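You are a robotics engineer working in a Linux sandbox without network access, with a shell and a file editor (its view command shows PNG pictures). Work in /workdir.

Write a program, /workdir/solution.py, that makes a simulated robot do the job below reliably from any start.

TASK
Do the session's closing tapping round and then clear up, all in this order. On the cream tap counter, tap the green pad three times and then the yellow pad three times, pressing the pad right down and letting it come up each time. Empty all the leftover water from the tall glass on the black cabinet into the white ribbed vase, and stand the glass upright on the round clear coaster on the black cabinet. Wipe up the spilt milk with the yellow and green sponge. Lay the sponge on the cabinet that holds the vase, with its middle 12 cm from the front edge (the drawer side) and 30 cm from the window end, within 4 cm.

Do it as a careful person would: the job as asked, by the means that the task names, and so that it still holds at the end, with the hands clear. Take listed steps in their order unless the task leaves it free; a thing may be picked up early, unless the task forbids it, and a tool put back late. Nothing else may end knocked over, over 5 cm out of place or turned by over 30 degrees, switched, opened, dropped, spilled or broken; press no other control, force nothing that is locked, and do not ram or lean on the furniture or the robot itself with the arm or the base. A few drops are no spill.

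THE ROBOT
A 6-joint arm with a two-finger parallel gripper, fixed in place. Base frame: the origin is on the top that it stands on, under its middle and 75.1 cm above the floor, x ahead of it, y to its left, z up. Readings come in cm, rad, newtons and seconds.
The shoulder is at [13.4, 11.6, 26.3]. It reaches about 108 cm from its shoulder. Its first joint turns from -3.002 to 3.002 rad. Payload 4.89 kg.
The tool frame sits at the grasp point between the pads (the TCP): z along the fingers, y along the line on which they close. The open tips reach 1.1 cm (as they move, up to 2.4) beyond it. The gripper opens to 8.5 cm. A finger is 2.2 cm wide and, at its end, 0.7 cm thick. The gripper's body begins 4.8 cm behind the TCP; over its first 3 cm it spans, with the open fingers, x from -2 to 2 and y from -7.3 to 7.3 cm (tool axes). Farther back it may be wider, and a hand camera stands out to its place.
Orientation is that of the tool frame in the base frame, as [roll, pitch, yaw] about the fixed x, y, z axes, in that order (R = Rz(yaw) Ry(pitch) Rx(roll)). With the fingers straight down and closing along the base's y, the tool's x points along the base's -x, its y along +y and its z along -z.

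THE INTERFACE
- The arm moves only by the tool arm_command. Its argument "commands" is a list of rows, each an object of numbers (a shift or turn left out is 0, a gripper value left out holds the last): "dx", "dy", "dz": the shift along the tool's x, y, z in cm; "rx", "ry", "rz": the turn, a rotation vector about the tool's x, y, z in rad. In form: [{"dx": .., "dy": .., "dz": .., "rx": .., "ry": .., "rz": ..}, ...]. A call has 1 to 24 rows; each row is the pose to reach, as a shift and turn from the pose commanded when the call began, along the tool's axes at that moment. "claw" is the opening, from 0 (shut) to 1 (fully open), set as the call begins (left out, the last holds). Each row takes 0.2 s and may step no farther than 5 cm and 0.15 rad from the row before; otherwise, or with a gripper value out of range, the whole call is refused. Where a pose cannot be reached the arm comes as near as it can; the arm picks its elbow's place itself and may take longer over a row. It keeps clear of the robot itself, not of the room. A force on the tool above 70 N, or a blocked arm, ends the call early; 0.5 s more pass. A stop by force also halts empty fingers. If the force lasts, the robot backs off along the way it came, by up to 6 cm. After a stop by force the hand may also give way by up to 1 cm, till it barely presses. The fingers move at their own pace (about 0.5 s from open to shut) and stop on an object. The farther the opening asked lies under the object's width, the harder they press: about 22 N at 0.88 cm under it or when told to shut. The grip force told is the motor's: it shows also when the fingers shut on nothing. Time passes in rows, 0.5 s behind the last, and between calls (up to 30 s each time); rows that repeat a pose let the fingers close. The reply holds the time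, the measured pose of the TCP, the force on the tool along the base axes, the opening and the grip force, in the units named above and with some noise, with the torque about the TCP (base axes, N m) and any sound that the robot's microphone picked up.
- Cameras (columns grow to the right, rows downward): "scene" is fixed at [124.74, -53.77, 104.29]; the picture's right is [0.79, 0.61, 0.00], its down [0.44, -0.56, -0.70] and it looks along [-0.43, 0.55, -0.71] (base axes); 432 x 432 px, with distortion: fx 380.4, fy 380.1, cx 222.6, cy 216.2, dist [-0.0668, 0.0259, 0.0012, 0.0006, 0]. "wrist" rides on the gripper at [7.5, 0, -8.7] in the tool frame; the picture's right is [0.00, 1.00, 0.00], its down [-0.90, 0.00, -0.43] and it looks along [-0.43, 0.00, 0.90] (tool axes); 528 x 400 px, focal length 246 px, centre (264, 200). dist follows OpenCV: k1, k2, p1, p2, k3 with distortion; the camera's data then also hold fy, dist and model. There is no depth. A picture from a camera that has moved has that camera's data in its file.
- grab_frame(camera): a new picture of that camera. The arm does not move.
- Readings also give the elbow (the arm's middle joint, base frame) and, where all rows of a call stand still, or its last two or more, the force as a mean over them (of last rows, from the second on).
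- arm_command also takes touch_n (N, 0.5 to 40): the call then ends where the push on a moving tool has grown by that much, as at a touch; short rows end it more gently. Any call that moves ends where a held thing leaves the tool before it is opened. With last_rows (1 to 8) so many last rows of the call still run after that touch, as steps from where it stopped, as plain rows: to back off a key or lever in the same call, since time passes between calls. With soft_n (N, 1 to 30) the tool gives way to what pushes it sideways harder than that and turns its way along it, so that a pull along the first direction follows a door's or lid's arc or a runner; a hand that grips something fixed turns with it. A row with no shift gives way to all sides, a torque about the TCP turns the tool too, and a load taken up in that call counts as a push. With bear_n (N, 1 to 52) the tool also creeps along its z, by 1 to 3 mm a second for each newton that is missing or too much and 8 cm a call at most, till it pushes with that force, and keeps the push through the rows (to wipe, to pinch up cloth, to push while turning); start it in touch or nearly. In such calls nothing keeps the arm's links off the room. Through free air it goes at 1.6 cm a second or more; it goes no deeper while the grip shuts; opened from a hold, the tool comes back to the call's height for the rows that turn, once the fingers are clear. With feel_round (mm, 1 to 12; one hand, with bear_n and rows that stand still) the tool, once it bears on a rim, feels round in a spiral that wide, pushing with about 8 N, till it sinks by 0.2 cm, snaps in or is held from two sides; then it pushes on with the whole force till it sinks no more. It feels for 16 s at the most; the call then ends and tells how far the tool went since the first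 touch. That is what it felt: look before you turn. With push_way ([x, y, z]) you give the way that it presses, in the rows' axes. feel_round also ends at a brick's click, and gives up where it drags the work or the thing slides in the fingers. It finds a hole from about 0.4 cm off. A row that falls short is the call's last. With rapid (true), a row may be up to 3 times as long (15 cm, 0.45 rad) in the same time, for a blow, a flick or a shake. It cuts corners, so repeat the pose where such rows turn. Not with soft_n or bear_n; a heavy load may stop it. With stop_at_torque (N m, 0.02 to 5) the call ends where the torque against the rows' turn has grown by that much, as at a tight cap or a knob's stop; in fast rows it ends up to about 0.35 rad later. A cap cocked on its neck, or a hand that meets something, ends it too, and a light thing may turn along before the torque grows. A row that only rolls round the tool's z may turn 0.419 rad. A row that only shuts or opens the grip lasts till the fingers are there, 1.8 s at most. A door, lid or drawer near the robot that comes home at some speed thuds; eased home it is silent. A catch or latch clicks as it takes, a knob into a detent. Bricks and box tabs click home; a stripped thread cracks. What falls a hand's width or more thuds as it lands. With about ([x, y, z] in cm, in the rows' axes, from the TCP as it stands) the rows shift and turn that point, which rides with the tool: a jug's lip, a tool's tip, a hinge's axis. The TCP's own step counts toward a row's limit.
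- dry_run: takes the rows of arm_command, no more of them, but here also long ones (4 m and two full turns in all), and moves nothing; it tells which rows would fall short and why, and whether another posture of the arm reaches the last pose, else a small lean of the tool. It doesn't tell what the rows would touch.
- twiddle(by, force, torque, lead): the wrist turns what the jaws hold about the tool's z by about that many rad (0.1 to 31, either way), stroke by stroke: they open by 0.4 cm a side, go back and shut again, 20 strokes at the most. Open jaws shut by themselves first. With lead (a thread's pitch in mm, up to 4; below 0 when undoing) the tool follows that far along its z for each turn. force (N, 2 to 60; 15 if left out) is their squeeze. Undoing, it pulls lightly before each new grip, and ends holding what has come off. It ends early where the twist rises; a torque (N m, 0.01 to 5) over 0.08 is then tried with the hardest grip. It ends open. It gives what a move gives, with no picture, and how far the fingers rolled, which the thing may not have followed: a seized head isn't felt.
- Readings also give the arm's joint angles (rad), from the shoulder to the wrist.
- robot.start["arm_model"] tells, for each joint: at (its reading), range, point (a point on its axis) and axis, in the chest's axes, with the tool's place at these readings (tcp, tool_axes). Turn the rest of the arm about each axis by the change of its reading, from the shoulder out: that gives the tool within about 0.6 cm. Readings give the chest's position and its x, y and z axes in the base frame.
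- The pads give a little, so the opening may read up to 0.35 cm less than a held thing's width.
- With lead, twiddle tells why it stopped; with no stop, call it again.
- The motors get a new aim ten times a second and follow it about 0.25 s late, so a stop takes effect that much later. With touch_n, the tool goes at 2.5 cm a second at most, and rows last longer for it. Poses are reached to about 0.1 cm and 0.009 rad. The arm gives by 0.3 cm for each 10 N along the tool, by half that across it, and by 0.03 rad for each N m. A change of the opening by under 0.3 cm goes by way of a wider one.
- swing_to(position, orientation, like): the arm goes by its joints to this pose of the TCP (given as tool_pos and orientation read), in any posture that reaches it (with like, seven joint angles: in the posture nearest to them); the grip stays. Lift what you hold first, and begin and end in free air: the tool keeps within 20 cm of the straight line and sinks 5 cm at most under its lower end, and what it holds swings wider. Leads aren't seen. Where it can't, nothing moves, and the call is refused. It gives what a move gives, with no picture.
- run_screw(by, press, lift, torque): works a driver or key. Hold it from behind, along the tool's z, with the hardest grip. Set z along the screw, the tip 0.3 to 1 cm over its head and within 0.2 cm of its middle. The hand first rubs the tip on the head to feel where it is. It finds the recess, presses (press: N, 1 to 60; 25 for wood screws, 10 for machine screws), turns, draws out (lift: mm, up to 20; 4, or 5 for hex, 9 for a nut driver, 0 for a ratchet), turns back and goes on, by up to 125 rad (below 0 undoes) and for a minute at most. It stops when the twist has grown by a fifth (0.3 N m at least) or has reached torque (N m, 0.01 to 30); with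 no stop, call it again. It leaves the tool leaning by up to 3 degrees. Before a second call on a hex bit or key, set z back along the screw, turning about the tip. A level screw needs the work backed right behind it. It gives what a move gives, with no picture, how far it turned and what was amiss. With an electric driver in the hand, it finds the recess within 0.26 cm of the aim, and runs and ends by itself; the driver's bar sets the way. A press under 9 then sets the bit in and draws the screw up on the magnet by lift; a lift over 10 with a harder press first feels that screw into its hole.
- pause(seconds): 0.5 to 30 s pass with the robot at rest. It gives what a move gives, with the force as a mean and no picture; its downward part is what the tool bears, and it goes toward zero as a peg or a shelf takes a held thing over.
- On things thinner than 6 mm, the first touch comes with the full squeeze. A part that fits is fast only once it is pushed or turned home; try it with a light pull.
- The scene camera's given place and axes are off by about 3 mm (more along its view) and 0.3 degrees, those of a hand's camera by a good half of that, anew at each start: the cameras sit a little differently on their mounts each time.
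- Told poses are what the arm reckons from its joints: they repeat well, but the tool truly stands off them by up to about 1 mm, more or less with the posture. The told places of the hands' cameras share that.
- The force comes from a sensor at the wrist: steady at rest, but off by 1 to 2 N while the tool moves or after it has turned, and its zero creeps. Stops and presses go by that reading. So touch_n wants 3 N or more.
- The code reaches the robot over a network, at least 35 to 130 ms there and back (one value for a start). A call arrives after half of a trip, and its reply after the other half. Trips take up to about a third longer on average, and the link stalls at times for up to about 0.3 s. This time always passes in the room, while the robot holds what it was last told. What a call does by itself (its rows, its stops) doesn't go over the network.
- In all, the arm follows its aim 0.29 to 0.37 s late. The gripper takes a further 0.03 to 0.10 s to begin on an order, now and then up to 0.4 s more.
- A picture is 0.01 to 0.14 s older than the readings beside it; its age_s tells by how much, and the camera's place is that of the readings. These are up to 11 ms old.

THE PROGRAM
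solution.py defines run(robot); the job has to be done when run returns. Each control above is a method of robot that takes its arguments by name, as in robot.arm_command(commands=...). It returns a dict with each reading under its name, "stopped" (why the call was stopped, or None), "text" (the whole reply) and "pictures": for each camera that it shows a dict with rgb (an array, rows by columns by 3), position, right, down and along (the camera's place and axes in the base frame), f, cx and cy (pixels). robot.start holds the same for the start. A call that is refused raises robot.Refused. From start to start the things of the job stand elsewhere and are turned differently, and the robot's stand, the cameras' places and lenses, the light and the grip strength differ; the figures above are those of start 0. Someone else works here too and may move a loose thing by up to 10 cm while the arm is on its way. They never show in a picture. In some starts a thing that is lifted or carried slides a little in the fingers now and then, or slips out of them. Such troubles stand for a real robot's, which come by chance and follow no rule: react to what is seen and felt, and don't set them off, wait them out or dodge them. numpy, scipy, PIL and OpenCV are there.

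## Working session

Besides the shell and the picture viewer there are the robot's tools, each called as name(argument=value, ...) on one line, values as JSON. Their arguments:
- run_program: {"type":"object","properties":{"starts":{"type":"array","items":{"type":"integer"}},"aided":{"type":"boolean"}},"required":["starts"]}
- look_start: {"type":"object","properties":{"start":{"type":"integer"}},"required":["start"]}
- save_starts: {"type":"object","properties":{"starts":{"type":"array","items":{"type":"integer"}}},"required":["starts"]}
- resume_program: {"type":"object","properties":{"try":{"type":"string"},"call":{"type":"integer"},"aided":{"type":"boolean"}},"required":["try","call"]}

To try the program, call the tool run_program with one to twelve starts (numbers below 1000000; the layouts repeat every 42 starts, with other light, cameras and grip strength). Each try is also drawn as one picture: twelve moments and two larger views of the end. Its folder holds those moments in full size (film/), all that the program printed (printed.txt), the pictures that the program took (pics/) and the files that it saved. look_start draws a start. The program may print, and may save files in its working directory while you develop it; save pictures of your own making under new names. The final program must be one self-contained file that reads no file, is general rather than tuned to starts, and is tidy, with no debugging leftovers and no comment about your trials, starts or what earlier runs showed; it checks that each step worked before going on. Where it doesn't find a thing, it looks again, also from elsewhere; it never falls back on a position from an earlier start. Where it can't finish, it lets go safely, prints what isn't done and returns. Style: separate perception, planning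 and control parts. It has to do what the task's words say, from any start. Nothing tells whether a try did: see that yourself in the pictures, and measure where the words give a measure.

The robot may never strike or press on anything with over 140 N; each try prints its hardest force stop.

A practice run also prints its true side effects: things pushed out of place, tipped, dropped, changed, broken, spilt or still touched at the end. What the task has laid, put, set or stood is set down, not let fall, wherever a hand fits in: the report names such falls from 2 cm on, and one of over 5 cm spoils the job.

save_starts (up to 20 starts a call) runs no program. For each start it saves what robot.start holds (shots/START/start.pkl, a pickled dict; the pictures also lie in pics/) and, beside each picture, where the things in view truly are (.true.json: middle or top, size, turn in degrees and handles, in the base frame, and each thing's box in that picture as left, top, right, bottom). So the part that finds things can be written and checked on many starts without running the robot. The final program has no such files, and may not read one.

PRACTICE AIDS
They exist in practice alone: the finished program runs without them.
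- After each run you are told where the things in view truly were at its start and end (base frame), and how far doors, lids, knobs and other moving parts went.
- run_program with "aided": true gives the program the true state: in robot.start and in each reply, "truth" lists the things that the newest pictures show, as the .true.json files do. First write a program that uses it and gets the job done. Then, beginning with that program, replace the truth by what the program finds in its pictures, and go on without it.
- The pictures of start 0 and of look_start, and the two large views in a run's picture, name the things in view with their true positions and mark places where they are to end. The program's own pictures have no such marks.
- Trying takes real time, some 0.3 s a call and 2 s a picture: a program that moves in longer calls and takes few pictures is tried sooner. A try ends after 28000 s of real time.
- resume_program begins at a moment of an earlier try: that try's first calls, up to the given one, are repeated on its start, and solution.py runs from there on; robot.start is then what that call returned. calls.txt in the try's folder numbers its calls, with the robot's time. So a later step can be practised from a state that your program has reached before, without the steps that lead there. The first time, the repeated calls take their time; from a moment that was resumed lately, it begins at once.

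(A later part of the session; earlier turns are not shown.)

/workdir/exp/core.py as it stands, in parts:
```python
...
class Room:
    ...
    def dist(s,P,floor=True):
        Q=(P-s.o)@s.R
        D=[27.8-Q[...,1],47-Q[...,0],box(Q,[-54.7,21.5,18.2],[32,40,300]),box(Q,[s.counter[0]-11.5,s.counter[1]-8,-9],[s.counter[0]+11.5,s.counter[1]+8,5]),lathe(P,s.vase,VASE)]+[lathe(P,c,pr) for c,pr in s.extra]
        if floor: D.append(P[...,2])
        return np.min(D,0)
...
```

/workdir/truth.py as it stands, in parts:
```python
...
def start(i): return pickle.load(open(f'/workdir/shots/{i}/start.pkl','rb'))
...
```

run_program(starts=[662591,350111,364055,848067,961341,174329,566861,730038,448603,927538,298461,212617], aided=false)

```text
start 662591: the program ran to its end; ended at 265 s after 141 calls; force stops 0; side effects: none; picture: runs/048_start662591/film.png
truly, at the start (base frame, cm): green tapping pad middle [27.7, -33.4, 4.3], slid to -0.0 (shut 0.0, open 0.6); yellow tapping pad middle [32.7, -38.3, 4.3], slid to -0.0 (shut 0.0, open 0.6); tall glass middle [63.1, -36.8, 7.9], turned -135.0 degrees; ribbed vase middle [84.5, -59.2, 13.6], turned -45.0 degrees; glass coaster middle [52.0, -23.3, 0.5], turned 86.0 degrees; sponge middle [69.0, -72.3, 1.6]; right cabinet top top [60.7, -42.4, 0.0], turned -45.0 degrees
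truly, at the end (base frame, cm): tall glass middle [51.9, -23.0, 8.4], turned -111.0 degrees; ribbed vase middle [84.5, -59.2, 13.6], turned -45.0 degrees; glass coaster middle [52.0, -23.3, 0.5], turned 86.0 degrees; sponge middle [62.6, -63.2, 1.6]; right cabinet top top [60.7, -42.4, 0.0], turned -45.0 degrees; red tapping pad middle [37.6, -43.3, 4.3], slid to -0.0 (shut 0.0, open 0.6); zero button middle [41.2, -37.3, 4.2], slid to -0.0 (shut 0.0, open 0.6); tap counter middle [35.5, -35.5, 1.8], turned -45.0 degrees
truly, parts that move: green tapping pad slides from 0 (shut) to 6 (open) mm: -0 at the start, -0 to 6 on the way, -0 at the end; yellow tapping pad slides from 0 (shut) to 6 (open) mm: -0 at the start, -0 to 6 on the way, -0 at the end; zero button slides from 0 (shut) to 6 (open) mm: -0 at the start, -0 to -0 on the way, -0 at the end; red tapping pad slides from 0 (shut) to 6 (open) mm: -0 at the start, -0 to -0 on the way, -0 at the end; counter pointer turns from 0 (shut) to 243 (open) degrees: 0 at the start, 0 to 72.9 on the way, 72.9 at the end; right cabinet upper drawer slides from 0 (shut) to 400 (open) mm: 0 at the start, 0 to 0 on the way, 0 at the end
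The job is done.

start 350111: the program ran to its end; ended at 259 s after 139 calls; force stops 0; side effects: none; picture: runs/048_start350111/film.png
truly, at the start (base frame, cm): green tapping pad middle [27.7, -33.4, 4.3], slid to -0.0 (shut 0.0, open 0.6); yellow tapping pad middle [32.7, -38.3, 4.3], slid to -0.0 (shut 0.0, open 0.6); tall glass middle [63.1, -36.7, 7.9], turned -135.0 degrees; ribbed vase middle [84.5, -59.2, 13.6], turned -45.0 degrees; glass coaster middle [52.1, -23.3, 0.5], turned 86.0 degrees; sponge middle [69.0, -72.2, 1.6]; right cabinet top top [60.8, -42.3, 0.0], turned -45.0 degrees
truly, at the end (base frame, cm): yellow tapping pad middle [32.7, -38.3, 4.3], slid to -0.0 (shut 0.0, open 0.6); tall glass middle [51.9, -23.1, 8.4], turned -105.0 degrees; ribbed vase middle [84.5, -59.2, 13.6], turned -45.0 degrees; glass coaster middle [52.1, -23.3, 0.5], turned 86.0 degrees; sponge middle [62.7, -63.3, 1.6]; right cabinet top top [60.8, -42.3, 0.0], turned -45.0 degrees; red tapping pad middle [37.6, -43.3, 4.3], slid to -0.0 (shut 0.0, open 0.6); zero button middle [41.2, -37.2, 4.2], slid to -0.0 (shut 0.0, open 0.6); tap counter middle [35.5, -35.5, 1.8], turned -45.0 degrees
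truly, parts that move: green tapping pad slides from 0 (shut) to 6 (open) mm: -0 at the start, -0 to 6 on the way, -0 at the end; yellow tapping pad slides from 0 (shut) to 6 (open) mm: -0 at the start, -0 to 6 on the way, -0 at the end; zero button slides from 0 (shut) to 6 (open) mm: -0 at the start, -0 to -0 on the way, -0 at the end; red tapping pad slides from 0 (shut) to 6 (open) mm: -0 at the start, -0 to -0 on the way, -0 at the end; counter pointer turns from 0 (shut) to 243 (open) degrees: 0 at the start, 0 to 72.9 on the way, 72.9 at the end; right cabinet upper drawer slides from 0 (shut) to 400 (open) mm: 0 at the start, 0 to 0 on the way, 0 at the end
The job is done.

start 364055: the program ran to its end; ended at 256 s after 140 calls; force stops 0; side effects: none; picture: runs/048_start364055/film.png
truly, at the start (base frame, cm): green tapping pad middle [27.7, -33.4, 4.3], slid to -0.0 (shut 0.0, open 0.6); yellow tapping pad middle [32.7, -38.3, 4.3], slid to -0.0 (shut 0.0, open 0.6); tall glass middle [63.1, -36.8, 7.9], turned -135.0 degrees; ribbed vase middle [84.5, -59.2, 13.6], turned -45.0 degrees; glass coaster middle [52.0, -23.3, 0.5], turned 86.0 degrees; sponge middle [69.0, -72.3, 1.6]; right cabinet top top [60.7, -42.4, 0.0], turned -45.0 degrees
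truly, at the end (base frame, cm): green tapping pad middle [27.7, -33.4, 4.3], slid to -0.0 (shut 0.0, open 0.6); yellow tapping pad middle [32.7, -38.3, 4.3], slid to -0.0 (shut 0.0, open 0.6); tall glass middle [51.9, -22.8, 8.4], turned -111.0 degrees; ribbed vase middle [84.5, -59.2, 13.6], turned -45.0 degrees; glass coaster middle [52.0, -23.3, 0.5], turned 86.0 degrees; sponge middle [61.8, -62.6, 1.6]; right cabinet top top [60.7, -42.4, 0.0], turned -45.0 degrees; red tapping pad middle [37.6, -43.3, 4.3], slid to -0.0 (shut 0.0, open 0.6); zero button middle [41.2, -37.3, 4.2], slid to -0.0 (shut 0.0, open 0.6); tap counter middle [35.5, -35.5, 1.8], turned -45.0 degrees
truly, parts that move: green tapping pad slides from 0 (shut) to 6 (open) mm: -0 at the start, -0 to 6 on the way, -0 at the end; yellow tapping pad slides from 0 (shut) to 6 (open) mm: -0 at the start, -0 to 6 on the way, -0 at the end; zero button slides from 0 (shut) to 6 (open) mm: -0 at the start, -0 to -0 on the way, -0 at the end; red tapping pad slides from 0 (shut) to 6 (open) mm: -0 at the start, -0 to -0 on the way, -0 at the end; counter pointer turns from 0 (shut) to 243 (open) degrees: 0 at the start, 0 to 72.9 on the way, 72.9 at the end; right cabinet upper drawer slides from 0 (shut) to 400 (open) mm: 0 at the start, 0 to 0 on the way, 0 at the end
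The job is done.

start 848067: the program ran to its end; ended at 250 s after 142 calls; force stops 0; side effects: none; picture: runs/048_start848067/film.png
truly, at the start (base frame, cm): green tapping pad middle [48.1, -9.0, 4.3], slid to -0.0 (shut 0.0, open 0.6); yellow tapping pad middle [55.1, -9.0, 4.3], slid to -0.0 (shut 0.0, open 0.6); tall glass middle [87.6, 21.3, 7.9], turned -25.0 degrees; ribbed vase middle [106.6, 12.9, 13.6], turned 0.0 degrees; glass coaster middle [73.6, 26.5, 0.5], turned 47.0 degrees; sponge middle [106.6, -8.1, 1.6]; right cabinet top top [77.9, 8.0, 0.0], turned 0.0 degrees
truly, at the end (base frame, cm): green tapping pad middle [48.1, -9.0, 4.3], slid to -0.0 (shut 0.0, open 0.6); yellow tapping pad middle [55.1, -9.0, 4.3], slid to -0.0 (shut 0.0, open 0.6); tall glass middle [73.3, 26.8, 8.4], turned 18.0 degrees; ribbed vase middle [106.6, 12.9, 13.6], turned 0.0 degrees; glass coaster middle [73.6, 26.5, 0.5], turned 47.0 degrees; sponge middle [93.2, -5.7, 1.6]; right cabinet top top [77.9, 8.0, 0.0], turned 0.0 degrees; red tapping pad middle [62.1, -9.0, 4.3], slid to -0.0 (shut 0.0, open 0.6); tap counter middle [55.1, -5.0, 1.8], turned 0.0 degrees
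truly, parts that move: green tapping pad slides from 0 (shut) to 6 (open) mm: -0 at the start, -0 to 6 on the way, -0 at the end; yellow tapping pad slides from 0 (shut) to 6 (open) mm: -0 at the start, -0 to 6 on the way, -0 at the end; zero button slides from 0 (shut) to 6 (open) mm: -0 at the start, -0 to -0 on the way, -0 at the end; counter pointer turns from 0 (shut) to 243 (open) degrees: 0 at the start, 0 to 72.9 on the way, 72.9 at the end; red tapping pad slides from 0 (shut) to 6 (open) mm: -0 at the start, -0 to -0 on the way, -0 at the end; right cabinet upper drawer slides from 0 (shut) to 400 (open) mm: 0 at the start, 0 to 0 on the way, 0 at the end
The job is done.

start 961341: the program ran to its end; ended at 250 s after 140 calls; force stops 0; side effects: none; picture: runs/048_start961341/film.png
truly, at the start (base frame, cm): green tapping pad middle [48.1, -9.0, 4.3], slid to -0.0 (shut 0.0, open 0.6); yellow tapping pad middle [55.1, -9.0, 4.3], slid to -0.0 (shut 0.0, open 0.6); tall glass middle [87.6, 21.3, 7.9], turned -25.0 degrees; ribbed vase middle [106.6, 12.9, 13.6], turned 0.0 degrees; glass coaster middle [73.6, 26.5, 0.5], turned 47.0 degrees; sponge middle [106.6, -8.1, 1.6]; right cabinet top top [77.9, 8.0, 0.0], turned 0.0 degrees
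truly, at the end (base frame, cm): tall glass middle [73.3, 26.8, 8.4], turned 10.0 degrees; ribbed vase middle [106.6, 12.9, 13.6], turned 0.0 degrees; glass coaster middle [73.6, 26.5, 0.5], turned 47.0 degrees; sponge middle [94.0, -5.6, 1.6]; right cabinet top top [77.9, 8.0, 0.0], turned 0.0 degrees; red tapping pad middle [62.1, -9.0, 4.3], slid to -0.0 (shut 0.0, open 0.6); tap counter middle [55.1, -5.0, 1.8], turned 0.0 degrees
truly, parts that move: green tapping pad slides from 0 (shut) to 6 (open) mm: -0 at the start, -0 to 6 on the way, -0 at the end; yellow tapping pad slides from 0 (shut) to 6 (open) mm: -0 at the start, -0 to 6 on the way, -0 at the end; zero button slides from 0 (shut) to 6 (open) mm: -0 at the start, -0 to -0 on the way, -0 at the end; red tapping pad slides from 0 (shut) to 6 (open) mm: -0 at the start, -0 to -0 on the way, -0 at the end; counter pointer turns from 0 (shut) to 243 (open) degrees: 0 at the start, 0 to 72.9 on the way, 72.9 at the end; right cabinet upper drawer slides from 0 (shut) to 400 (open) mm: 0 at the start, 0 to 0 on the way, 0 at the end
The job is done.

start 174329: the program ran to its end; ended at 257 s after 139 calls; force stops 0; side effects: none; picture: runs/048_start174329/film.png
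truly, at the start (base frame, cm): green tapping pad middle [48.2, -4.0, 4.3], slid to -0.0 (shut 0.0, open 0.6); yellow tapping pad middle [55.2, -4.0, 4.3], slid to -0.0 (shut 0.0, open 0.6); tall glass middle [68.8, 31.4, 7.9], turned -166.0 degrees; ribbed vase middle [108.3, 16.6, 13.6], turned -90.0 degrees; glass coaster middle [52.2, 28.5, 0.5], turned 92.0 degrees; sponge middle [106.5, 0.0, 1.6]; right cabinet top top [77.9, 13.0, 0.0], turned 0.0 degrees
truly, at the end (base frame, cm): green tapping pad middle [48.2, -4.0, 4.3], slid to -0.0 (shut 0.0, open 0.6); yellow tapping pad middle [55.2, -4.0, 4.3], slid to -0.0 (shut 0.0, open 0.6); tall glass middle [51.7, 28.9, 8.4], turned -156.0 degrees; ribbed vase middle [108.3, 16.6, 13.6], turned -90.0 degrees; glass coaster middle [52.2, 28.5, 0.5], turned 92.0 degrees; sponge middle [93.7, -0.4, 1.6]; right cabinet top top [77.9, 13.0, 0.0], turned 0.0 degrees; red tapping pad middle [62.2, -4.0, 4.3], slid to -0.0 (shut 0.0, open 0.6); zero button middle [60.5, 2.8, 4.2], slid to -0.0 (shut 0.0, open 0.6); tap counter middle [55.2, 0.0, 1.8], turned 0.0 degrees
truly, parts that move: green tapping pad slides from 0 (shut) to 6 (open) mm: -0 at the start, -0 to 6 on the way, -0 at the end; yellow tapping pad slides from 0 (shut) to 6 (open) mm: -0 at the start, -0 to 6 on the way, -0 at the end; zero button slides from 0 (shut) to 6 (open) mm: -0 at the start, -0 to -0 on the way, -0 at the end; red tapping pad slides from 0 (shut) to 6 (open) mm: -0 at the start, -0 to -0 on the way, -0 at the end; counter pointer turns from 0 (shut) to 243 (open) degrees: 0 at the start, 0 to 72.9 on the way, 72.9 at the end; right cabinet upper drawer slides from 0 (shut) to 400 (open) mm: 0 at the start, 0 to 0 on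 the way, 0 at the end
The job is done.

start 566861: the program ran to its end; ended at 256 s after 141 calls; force stops 0; side effects: none; picture: runs/048_start566861/film.png
truly, at the start (base frame, cm): green tapping pad middle [48.2, -4.0, 4.3], slid to -0.0 (shut 0.0, open 0.6); yellow tapping pad middle [55.2, -4.0, 4.3], slid to -0.0 (shut 0.0, open 0.6); tall glass middle [68.8, 31.4, 7.9], turned -166.0 degrees; ribbed vase middle [108.3, 16.6, 13.6], turned -90.0 degrees; glass coaster middle [52.2, 28.5, 0.5], turned 92.0 degrees; sponge middle [106.5, 0.0, 1.6]; right cabinet top top [77.9, 13.0, 0.0], turned 0.0 degrees
truly, at the end (base frame, cm): yellow tapping pad middle [55.2, -4.0, 4.3], slid to -0.0 (shut 0.0, open 0.6); tall glass middle [51.9, 29.0, 8.4], turned -147.0 degrees; ribbed vase middle [108.3, 16.6, 13.6], turned -90.0 degrees; glass coaster middle [52.2, 28.5, 0.5], turned 92.0 degrees; sponge middle [92.9, -0.6, 1.6]; right cabinet top top [77.9, 13.0, 0.0], turned 0.0 degrees; red tapping pad middle [62.2, -4.0, 4.3], slid to -0.0 (shut 0.0, open 0.6); zero button middle [60.5, 2.8, 4.2], slid to -0.0 (shut 0.0, open 0.6); tap counter middle [55.2, 0.0, 1.8], turned 0.0 degrees
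truly, parts that move: green tapping pad slides from 0 (shut) to 6 (open) mm: -0 at the start, -0 to 6 on the way, -0 at the end; yellow tapping pad slides from 0 (shut) to 6 (open) mm: -0 at the start, -0 to 6 on the way, -0 at the end; zero button slides from 0 (shut) to 6 (open) mm: -0 at the start, -0 to -0 on the way, -0 at the end; counter pointer turns from 0 (shut) to 243 (open) degrees: 0 at the start, 0 to 72.9 on the way, 72.9 at the end; red tapping pad slides from 0 (shut) to 6 (open) mm: -0 at the start, -0 to -0 on the way, -0 at the end; right cabinet upper drawer slides from 0 (shut) to 400 (open) mm: 0 at the start, 0 to 0 on the way, 0 at the end
The job is done.

start 730038: the program ran to its end; ended at 261 s after 139 calls; force stops 0; side effects: none; picture: runs/048_start730038/film.png
truly, at the start (base frame, cm): green tapping pad middle [42.5, -4.0, 4.3], slid to -0.0 (shut 0.0, open 0.6); yellow tapping pad middle [49.5, -4.0, 4.3], slid to -0.0 (shut 0.0, open 0.6); tall glass middle [62.2, 30.4, 7.9], turned 121.0 degrees; ribbed vase middle [101.0, 17.9, 13.6], turned 0.0 degrees; glass coaster middle [69.8, 14.9, 0.5], turned -44.0 degrees; sponge middle [106.0, -2.6, 1.6]; right cabinet top top [72.9, 13.0, 0.0], turned 0.0 degrees
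truly, at the end (base frame, cm): green tapping pad middle [42.5, -4.0, 4.3], slid to -0.0 (shut 0.0, open 0.6); yellow tapping pad middle [49.5, -4.0, 4.3], slid to -0.0 (shut 0.0, open 0.6); tall glass middle [69.6, 14.8, 8.4], turned 99.0 degrees; ribbed vase middle [101.0, 17.9, 13.6], turned 0.0 degrees; glass coaster middle [69.8, 14.9, 0.5], turned -44.0 degrees; sponge middle [88.6, -0.8, 1.6]; right cabinet top top [72.9, 13.0, 0.0], turned 0.0 degrees; red tapping pad middle [56.5, -4.0, 4.3], slid to -0.0 (shut 0.0, open 0.6); zero button middle [54.8, 2.8, 4.2], slid to -0.0 (shut 0.0, open 0.6); tap counter middle [49.5, 0.0, 1.8], turned 0.0 degrees
truly, parts that move: green tapping pad slides from 0 (shut) to 6 (open) mm: -0 at the start, -0 to 6 on the way, -0 at the end; yellow tapping pad slides from 0 (shut) to 6 (open) mm: -0 at the start, -0 to 6 on the way, -0 at the end; zero button slides from 0 (shut) to 6 (open) mm: -0 at the start, -0 to -0 on the way, -0 at the end; red tapping pad slides from 0 (shut) to 6 (open) mm: -0 at the start, -0 to -0 on the way, -0 at the end; counter pointer turns from 0 (shut) to 243 (open) degrees: 0 at the start, 0 to 72.9 on the way, 72.9 at the end; right cabinet upper drawer slides from 0 (shut) to 400 (open) mm: 0 at the start, 0 to 0 on the way, 0 at the end
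The job is done.

start 448603: the program ran to its end; ended at 274 s after 159 calls; force stops 0; side effects: none; picture: runs/048_start448603/film.png
truly, at the start (base frame, cm): green tapping pad middle [47.5, -9.0, 4.3], slid to -0.0 (shut 0.0, open 0.6); yellow tapping pad middle [54.5, -9.0, 4.3], slid to -0.0 (shut 0.0, open 0.6); tall glass middle [82.6, 4.9, 7.9], turned -176.0 degrees; ribbed vase middle [106.0, 12.9, 13.6], turned 0.0 degrees; glass coaster middle [70.5, 29.5, 0.5], turned -100.0 degrees; sponge middle [109.4, -8.5, 1.6]; right cabinet top top [77.9, 8.0, 0.0], turned 0.0 degrees
truly, at the end (base frame, cm): tall glass middle [70.2, 29.6, 8.4], turned -154.0 degrees; ribbed vase middle [106.0, 12.9, 13.6], turned 0.0 degrees; glass coaster middle [70.5, 29.5, 0.5], turned -100.0 degrees; sponge middle [93.1, -5.6, 1.6]; right cabinet top top [77.9, 8.0, 0.0], turned 0.0 degrees; red tapping pad middle [61.5, -9.0, 4.3], slid to -0.0 (shut 0.0, open 0.6); zero button middle [59.8, -2.2, 4.2], slid to -0.0 (shut 0.0, open 0.6); tap counter middle [54.5, -5.0, 1.8], turned 0.0 degrees
truly, parts that move: green tapping pad slides from 0 (shut) to 6 (open) mm: -0 at the start, -0 to 6 on the way, -0 at the end; yellow tapping pad slides from 0 (shut) to 6 (open) mm: -0 at the start, -0 to 6 on the way, -0 at the end; zero button slides from 0 (shut) to 6 (open) mm: -0 at the start, -0 to -0 on the way, -0 at the end; red tapping pad slides from 0 (shut) to 6 (open) mm: -0 at the start, -0 to -0 on the way, -0 at the end; counter pointer turns from 0 (shut) to 243 (open) degrees: 0 at the start, 0 to 72.9 on the way, 72.9 at the end; right cabinet upper drawer slides from 0 (shut) to 400 (open) mm: 0 at the start, 0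 to 0 on the way, 0 at the end
The job is done.

start 927538: the program ran to its end; ended at 296 s after 160 calls; force stops 0; side effects: none; picture: runs/048_start927538/film.png
truly, at the start (base frame, cm): green tapping pad middle [52.6, -4.0, 4.3], slid to -0.0 (shut 0.0, open 0.6); yellow tapping pad middle [59.6, -4.0, 4.3], slid to -0.0 (shut 0.0, open 0.6); tall glass middle [71.9, 30.6, 7.9], turned 89.0 degrees; ribbed vase middle [111.1, 17.9, 13.6], turned 0.0 degrees; glass coaster middle [54.5, 19.4, 0.5], turned -14.0 degrees; sponge middle [108.8, -0.1, 1.6]; right cabinet top top [82.9, 13.0, 0.0], turned 0.0 degrees
truly, at the end (base frame, cm): green tapping pad middle [52.6, -4.0, 4.3], slid to -0.0 (shut 0.0, open 0.6); yellow tapping pad middle [59.6, -4.0, 4.3], slid to -0.0 (shut 0.0, open 0.6); tall glass middle [54.3, 19.6, 8.4], turned 110.0 degrees; ribbed vase middle [111.1, 17.9, 13.6], turned 0.0 degrees; sponge middle [99.4, -0.4, 1.6]; right cabinet top top [82.9, 13.0, 0.0], turned 0.0 degrees; red tapping pad middle [66.6, -4.0, 4.3], slid to -0.0 (shut 0.0, open 0.6); zero button middle [64.9, 2.8, 4.2], slid to -0.0 (shut 0.0, open 0.6); tap counter middle [59.6, 0.0, 1.8], turned 0.0 degrees
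truly, parts that move: green tapping pad slides from 0 (shut) to 6 (open) mm: -0 at the start, -0 to 6 on the way, -0 at the end; yellow tapping pad slides from 0 (shut) to 6 (open) mm: -0 at the start, -0 to 6 on the way, -0 at the end; red tapping pad slides from 0 (shut) to 6 (open) mm: -0 at the start, -0 to -0 on the way, -0 at the end; zero button slides from 0 (shut) to 6 (open) mm: -0 at the start, -0 to -0 on the way, -0 at the end; counter pointer turns from 0 (shut) to 243 (open) degrees: 0 at the start, 0 to 72.9 on the way, 72.9 at the end; right cabinet upper drawer slides from 0 (shut) to 400 (open) mm: 0 at the start, 0 to 0 on the way, 0 at the end
The job is done.

start 298461: the program ran to its end; ended at 259 s after 142 calls; force stops 0; side effects: none; picture: runs/048_start298461/film.png
truly, at the start (base frame, cm): green tapping pad middle [52.4, -4.0, 4.3], slid to -0.0 (shut 0.0, open 0.6); yellow tapping pad middle [59.4, -4.0, 4.3], slid to -0.0 (shut 0.0, open 0.6); tall glass middle [79.3, 23.4, 7.9], turned 176.0 degrees; ribbed vase middle [110.9, 17.9, 13.6], turned 0.0 degrees; glass coaster middle [51.3, 30.1, 0.5], turned 0.0 degrees; sponge middle [107.3, -3.4, 1.6]; right cabinet top top [82.9, 13.0, 0.0], turned 0.0 degrees
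truly, at the end (base frame, cm): yellow tapping pad middle [59.4, -4.0, 4.3], slid to -0.0 (shut 0.0, open 0.6); tall glass middle [50.6, 30.1, 8.4], turned -157.0 degrees; ribbed vase middle [110.9, 17.9, 13.6], turned 0.0 degrees; sponge middle [98.9, -0.4, 1.6]; right cabinet top top [82.9, 13.0, 0.0], turned 0.0 degrees; red tapping pad middle [66.4, -4.0, 4.3], slid to -0.0 (shut 0.0, open 0.6); zero button middle [64.7, 2.8, 4.2], slid to -0.0 (shut 0.0, open 0.6); tap counter middle [59.4, 0.0, 1.8], turned 0.0 degrees
truly, parts that move: green tapping pad slides from 0 (shut) to 6 (open) mm: -0 at the start, -0 to 6 on the way, -0 at the end; yellow tapping pad slides from 0 (shut) to 6 (open) mm: -0 at the start, -0 to 6 on the way, -0 at the end; red tapping pad slides from 0 (shut) to 6 (open) mm: -0 at the start, -0 to -0 on the way, -0 at the end; zero button slides from 0 (shut) to 6 (open) mm: -0 at the start, -0 to -0 on the way, -0 at the end; counter pointer turns from 0 (shut) to 243 (open) degrees: 0 at the start, 0 to 72.9 on the way, 72.9 at the end; right cabinet upper drawer slides from 0 (shut) to 400 (open) mm: 0 at the start, 0 to 0 on the way, 0 at the end
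The job is done.

start 212617: the program ran to its end; ended at 250 s after 141 calls; force stops 0; side effects: none; picture: runs/048_start212617/film.png
truly, at the start (base frame, cm): green tapping pad middle [52.1, -4.0, 4.3], slid to -0.0 (shut 0.0, open 0.6); yellow tapping pad middle [59.1, -4.0, 4.3], slid to -0.0 (shut 0.0, open 0.6); tall glass middle [80.2, 24.4, 7.9], turned -132.0 degrees; ribbed vase middle [110.6, 17.9, 13.6], turned 0.0 degrees; glass coaster middle [61.0, 34.7, 0.5], turned -90.0 degrees; sponge middle [107.2, -2.7, 1.6]; right cabinet top top [82.9, 13.0, 0.0], turned 0.0 degrees
truly, at the end (base frame, cm): green tapping pad middle [52.1, -4.0, 4.3], slid to -0.0 (shut 0.0, open 0.6); yellow tapping pad middle [59.1, -4.0, 4.3], slid to -0.0 (shut 0.0, open 0.6); tall glass middle [60.6, 35.1, 8.4], turned -123.0 degrees; ribbed vase middle [110.6, 17.9, 13.6], turned 0.0 degrees; sponge middle [99.4, -0.5, 1.6]; right cabinet top top [82.9, 13.0, 0.0], turned 0.0 degrees; red tapping pad middle [66.1, -4.0, 4.3], slid to -0.0 (shut 0.0, open 0.6); zero button middle [64.4, 2.8, 4.2], slid to -0.0 (shut 0.0, open 0.6); tap counter middle [59.1, 0.0, 1.8], turned 0.0 degrees
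truly, parts that move: green tapping pad slides from 0 (shut) to 6 (open) mm: -0 at the start, -0 to 6 on the way, -0 at the end; yellow tapping pad slides from 0 (shut) to 6 (open) mm: -0 at the start, -0 to 6 on the way, -0 at the end; zero button slides from 0 (shut) to 6 (open) mm: -0 at the start, -0 to -0 on the way, -0 at the end; red tapping pad slides from 0 (shut) to 6 (open) mm: -0 at the start, -0 to -0 on the way, -0 at the end; counter pointer turns from 0 (shut) to 243 (open) degrees: 0 at the start, 0 to 72.9 on the way, 72.9 at the end
The job is done.
```

```bash
cd /workdir && ./py exp/endshow.py '048*' && python3 - <<'E'
import math
R={662591:((60.7,-42.4),-45,(62.6,-63.2),(52.0,-23.3),(51.9,-23.0)),350111:((60.8,-42.3),-45,(62.7,-63.3),(52.1,-23.3),(51.9,-23.1)),364055:((60.7,-42.4),-45,(61.8,-62.6),(52,-23.3),(51.9,-22.8)),
848067:((77.9,8),0,(93.2,-5.7),(73.6,26.5),(73.3,26.8)),961341:((77.9,8),0,(94,-5.6),(73.6,26.5),(73.3,26.8)),174329:((77.9,13),0,(93.7,-.4),(52.2,28.5),(51.7,28.9)),566861:((77.9,13),0,(92.9,-.6),(52.2,28.5),(51.9,29)),
730038:((72.9,13),0,(88.6,-.8),(69.8,14.9),(69.6,14.8)),448603:((77.9,8),0,(93.1,-5.6),(70.5,29.5),(70.2,29.6)),927538:((82.9,13),0,(99.4,-.4),(54.5,19.4),(54.3,19.6)),298461:((82.9,13),0,(98.9,-.4),(51.3,30.1),(50.6,30.1)),212617:((82.9,13),0,(99.4,-.5),(61,34.7),(60.6,35.1))}
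for n,(c,a,s,co,g) in R.items():
    a=math.radians(a);goal=(c[0]+16*math.cos(a)+14*math.sin(a),c[1]+16*math.sin(a)-14*math.cos(a))
    print(n,'sponge off %.1f'%math.dist(goal,s),'glass off %.1f'%math.dist(co,g))
E
```

```text
662591 sponge off 0.6 glass off 0.3
350111 sponge off 0.5 glass off 0.3
364055 sponge off 1.1 glass off 0.5
848067 sponge off 0.8 glass off 0.4
961341 sponge off 0.4 glass off 0.4
174329 sponge off 0.6 glass off 0.6
566861 sponge off 1.1 glass off 0.6
730038 sponge off 0.4 glass off 0.2
448603 sponge off 0.9 glass off 0.3
927538 sponge off 0.8 glass off 0.3
298461 sponge off 0.6 glass off 0.7
212617 sponge off 0.7 glass off 0.6
```

View /workdir/tmp/a.png

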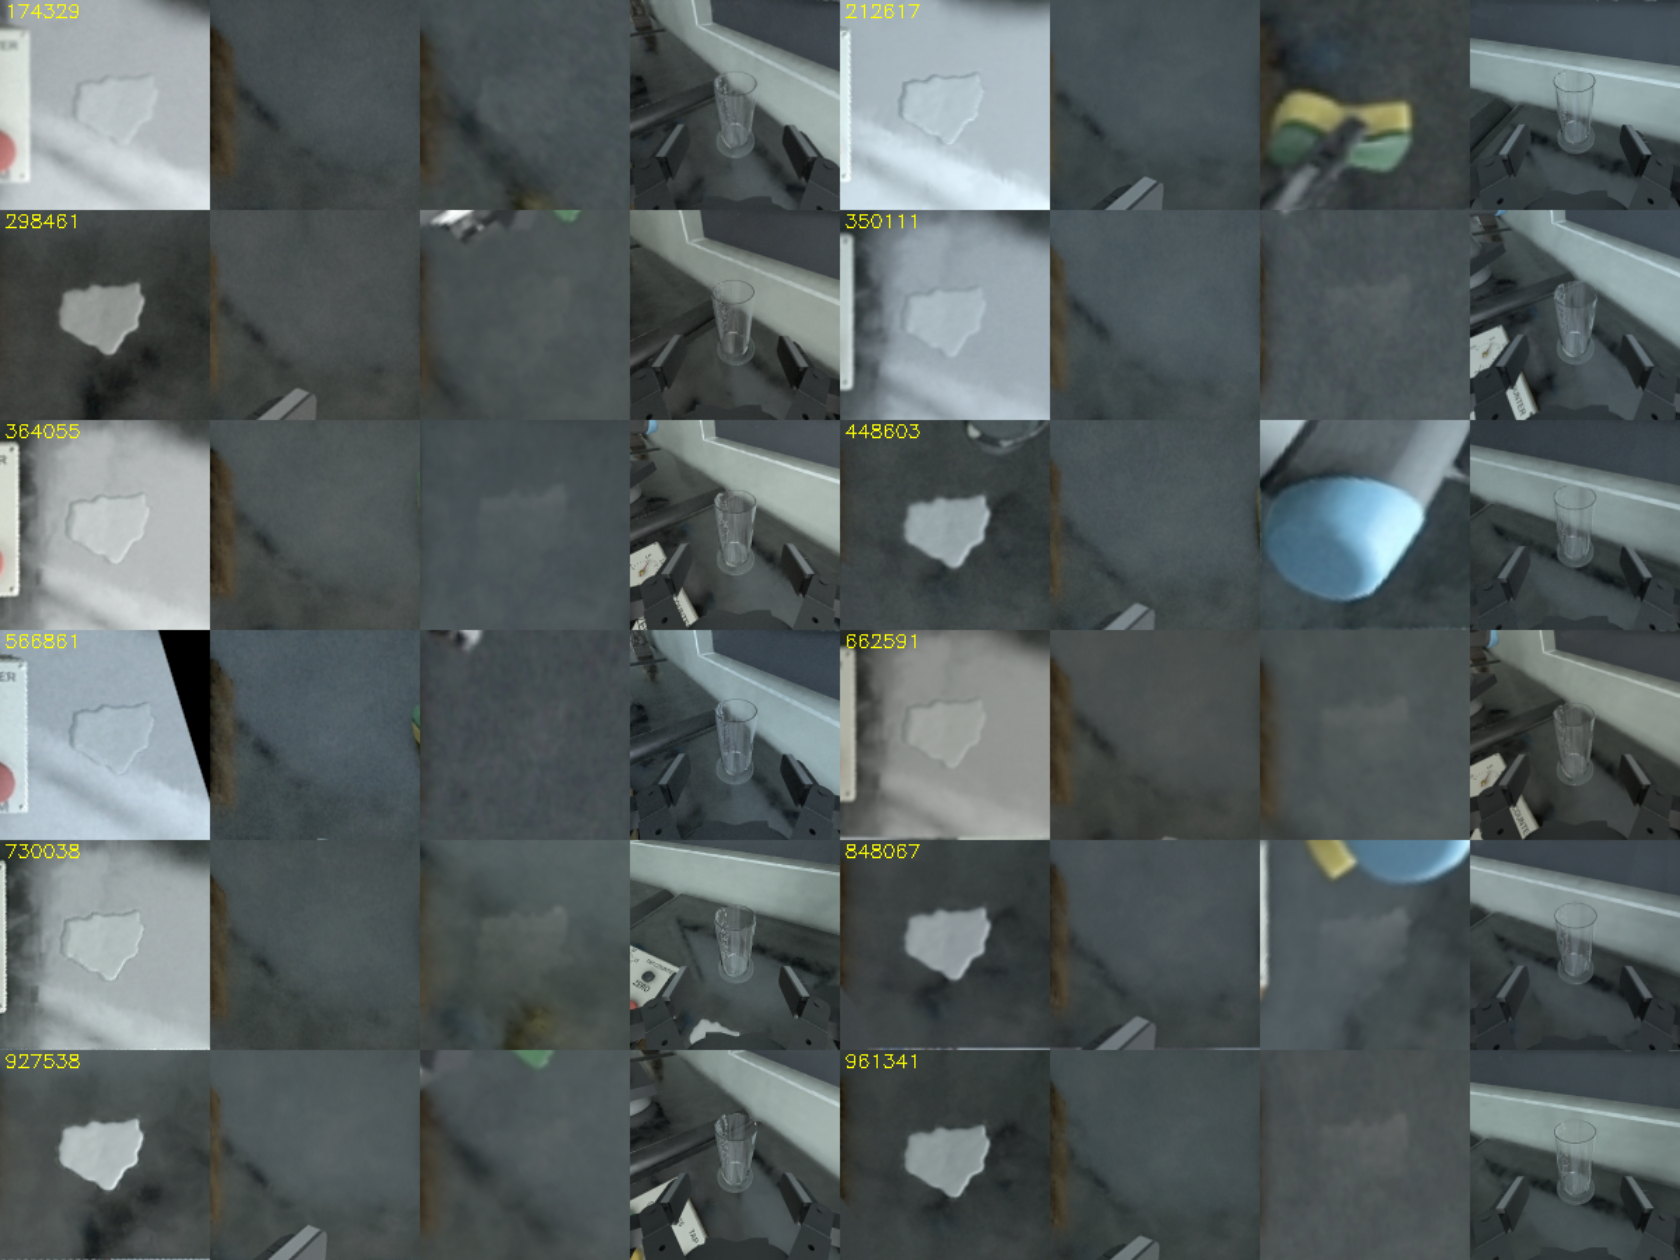

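```bash
cd /workdir && cp -r src src_v048 && python3 - <<'E'
import random,os,re
used={int(re.findall(r'start(\d+)',d)[0]) for d in os.listdir('runs') if 'start' in d}
random.seed(4901)
L=[l for l in range(42) if l not in (41,3,29,36,1,10,9,13)];random.shuffle(L);L+=random.sample(range(42),2)
out=[]
for l in L:
    while True:
        n=42*random.randrange(100,23800)+l
        if n not in used: out.append(n);break
for i in range(0,36,12): print(out[i:i+12])
E
```

```text
[311796, 908310, 307451, 896096, 982657, 959392, 697668, 515128, 741522, 520166, 766085, 909003]
[649586, 72912, 444688, 396134, 313551, 191681, 248751, 227575, 127490, 956978, 936140, 652653]
[320938, 836573, 29614, 444004, 344101, 262297, 393480, 122587, 500663, 442461, 528770, 752124]
```

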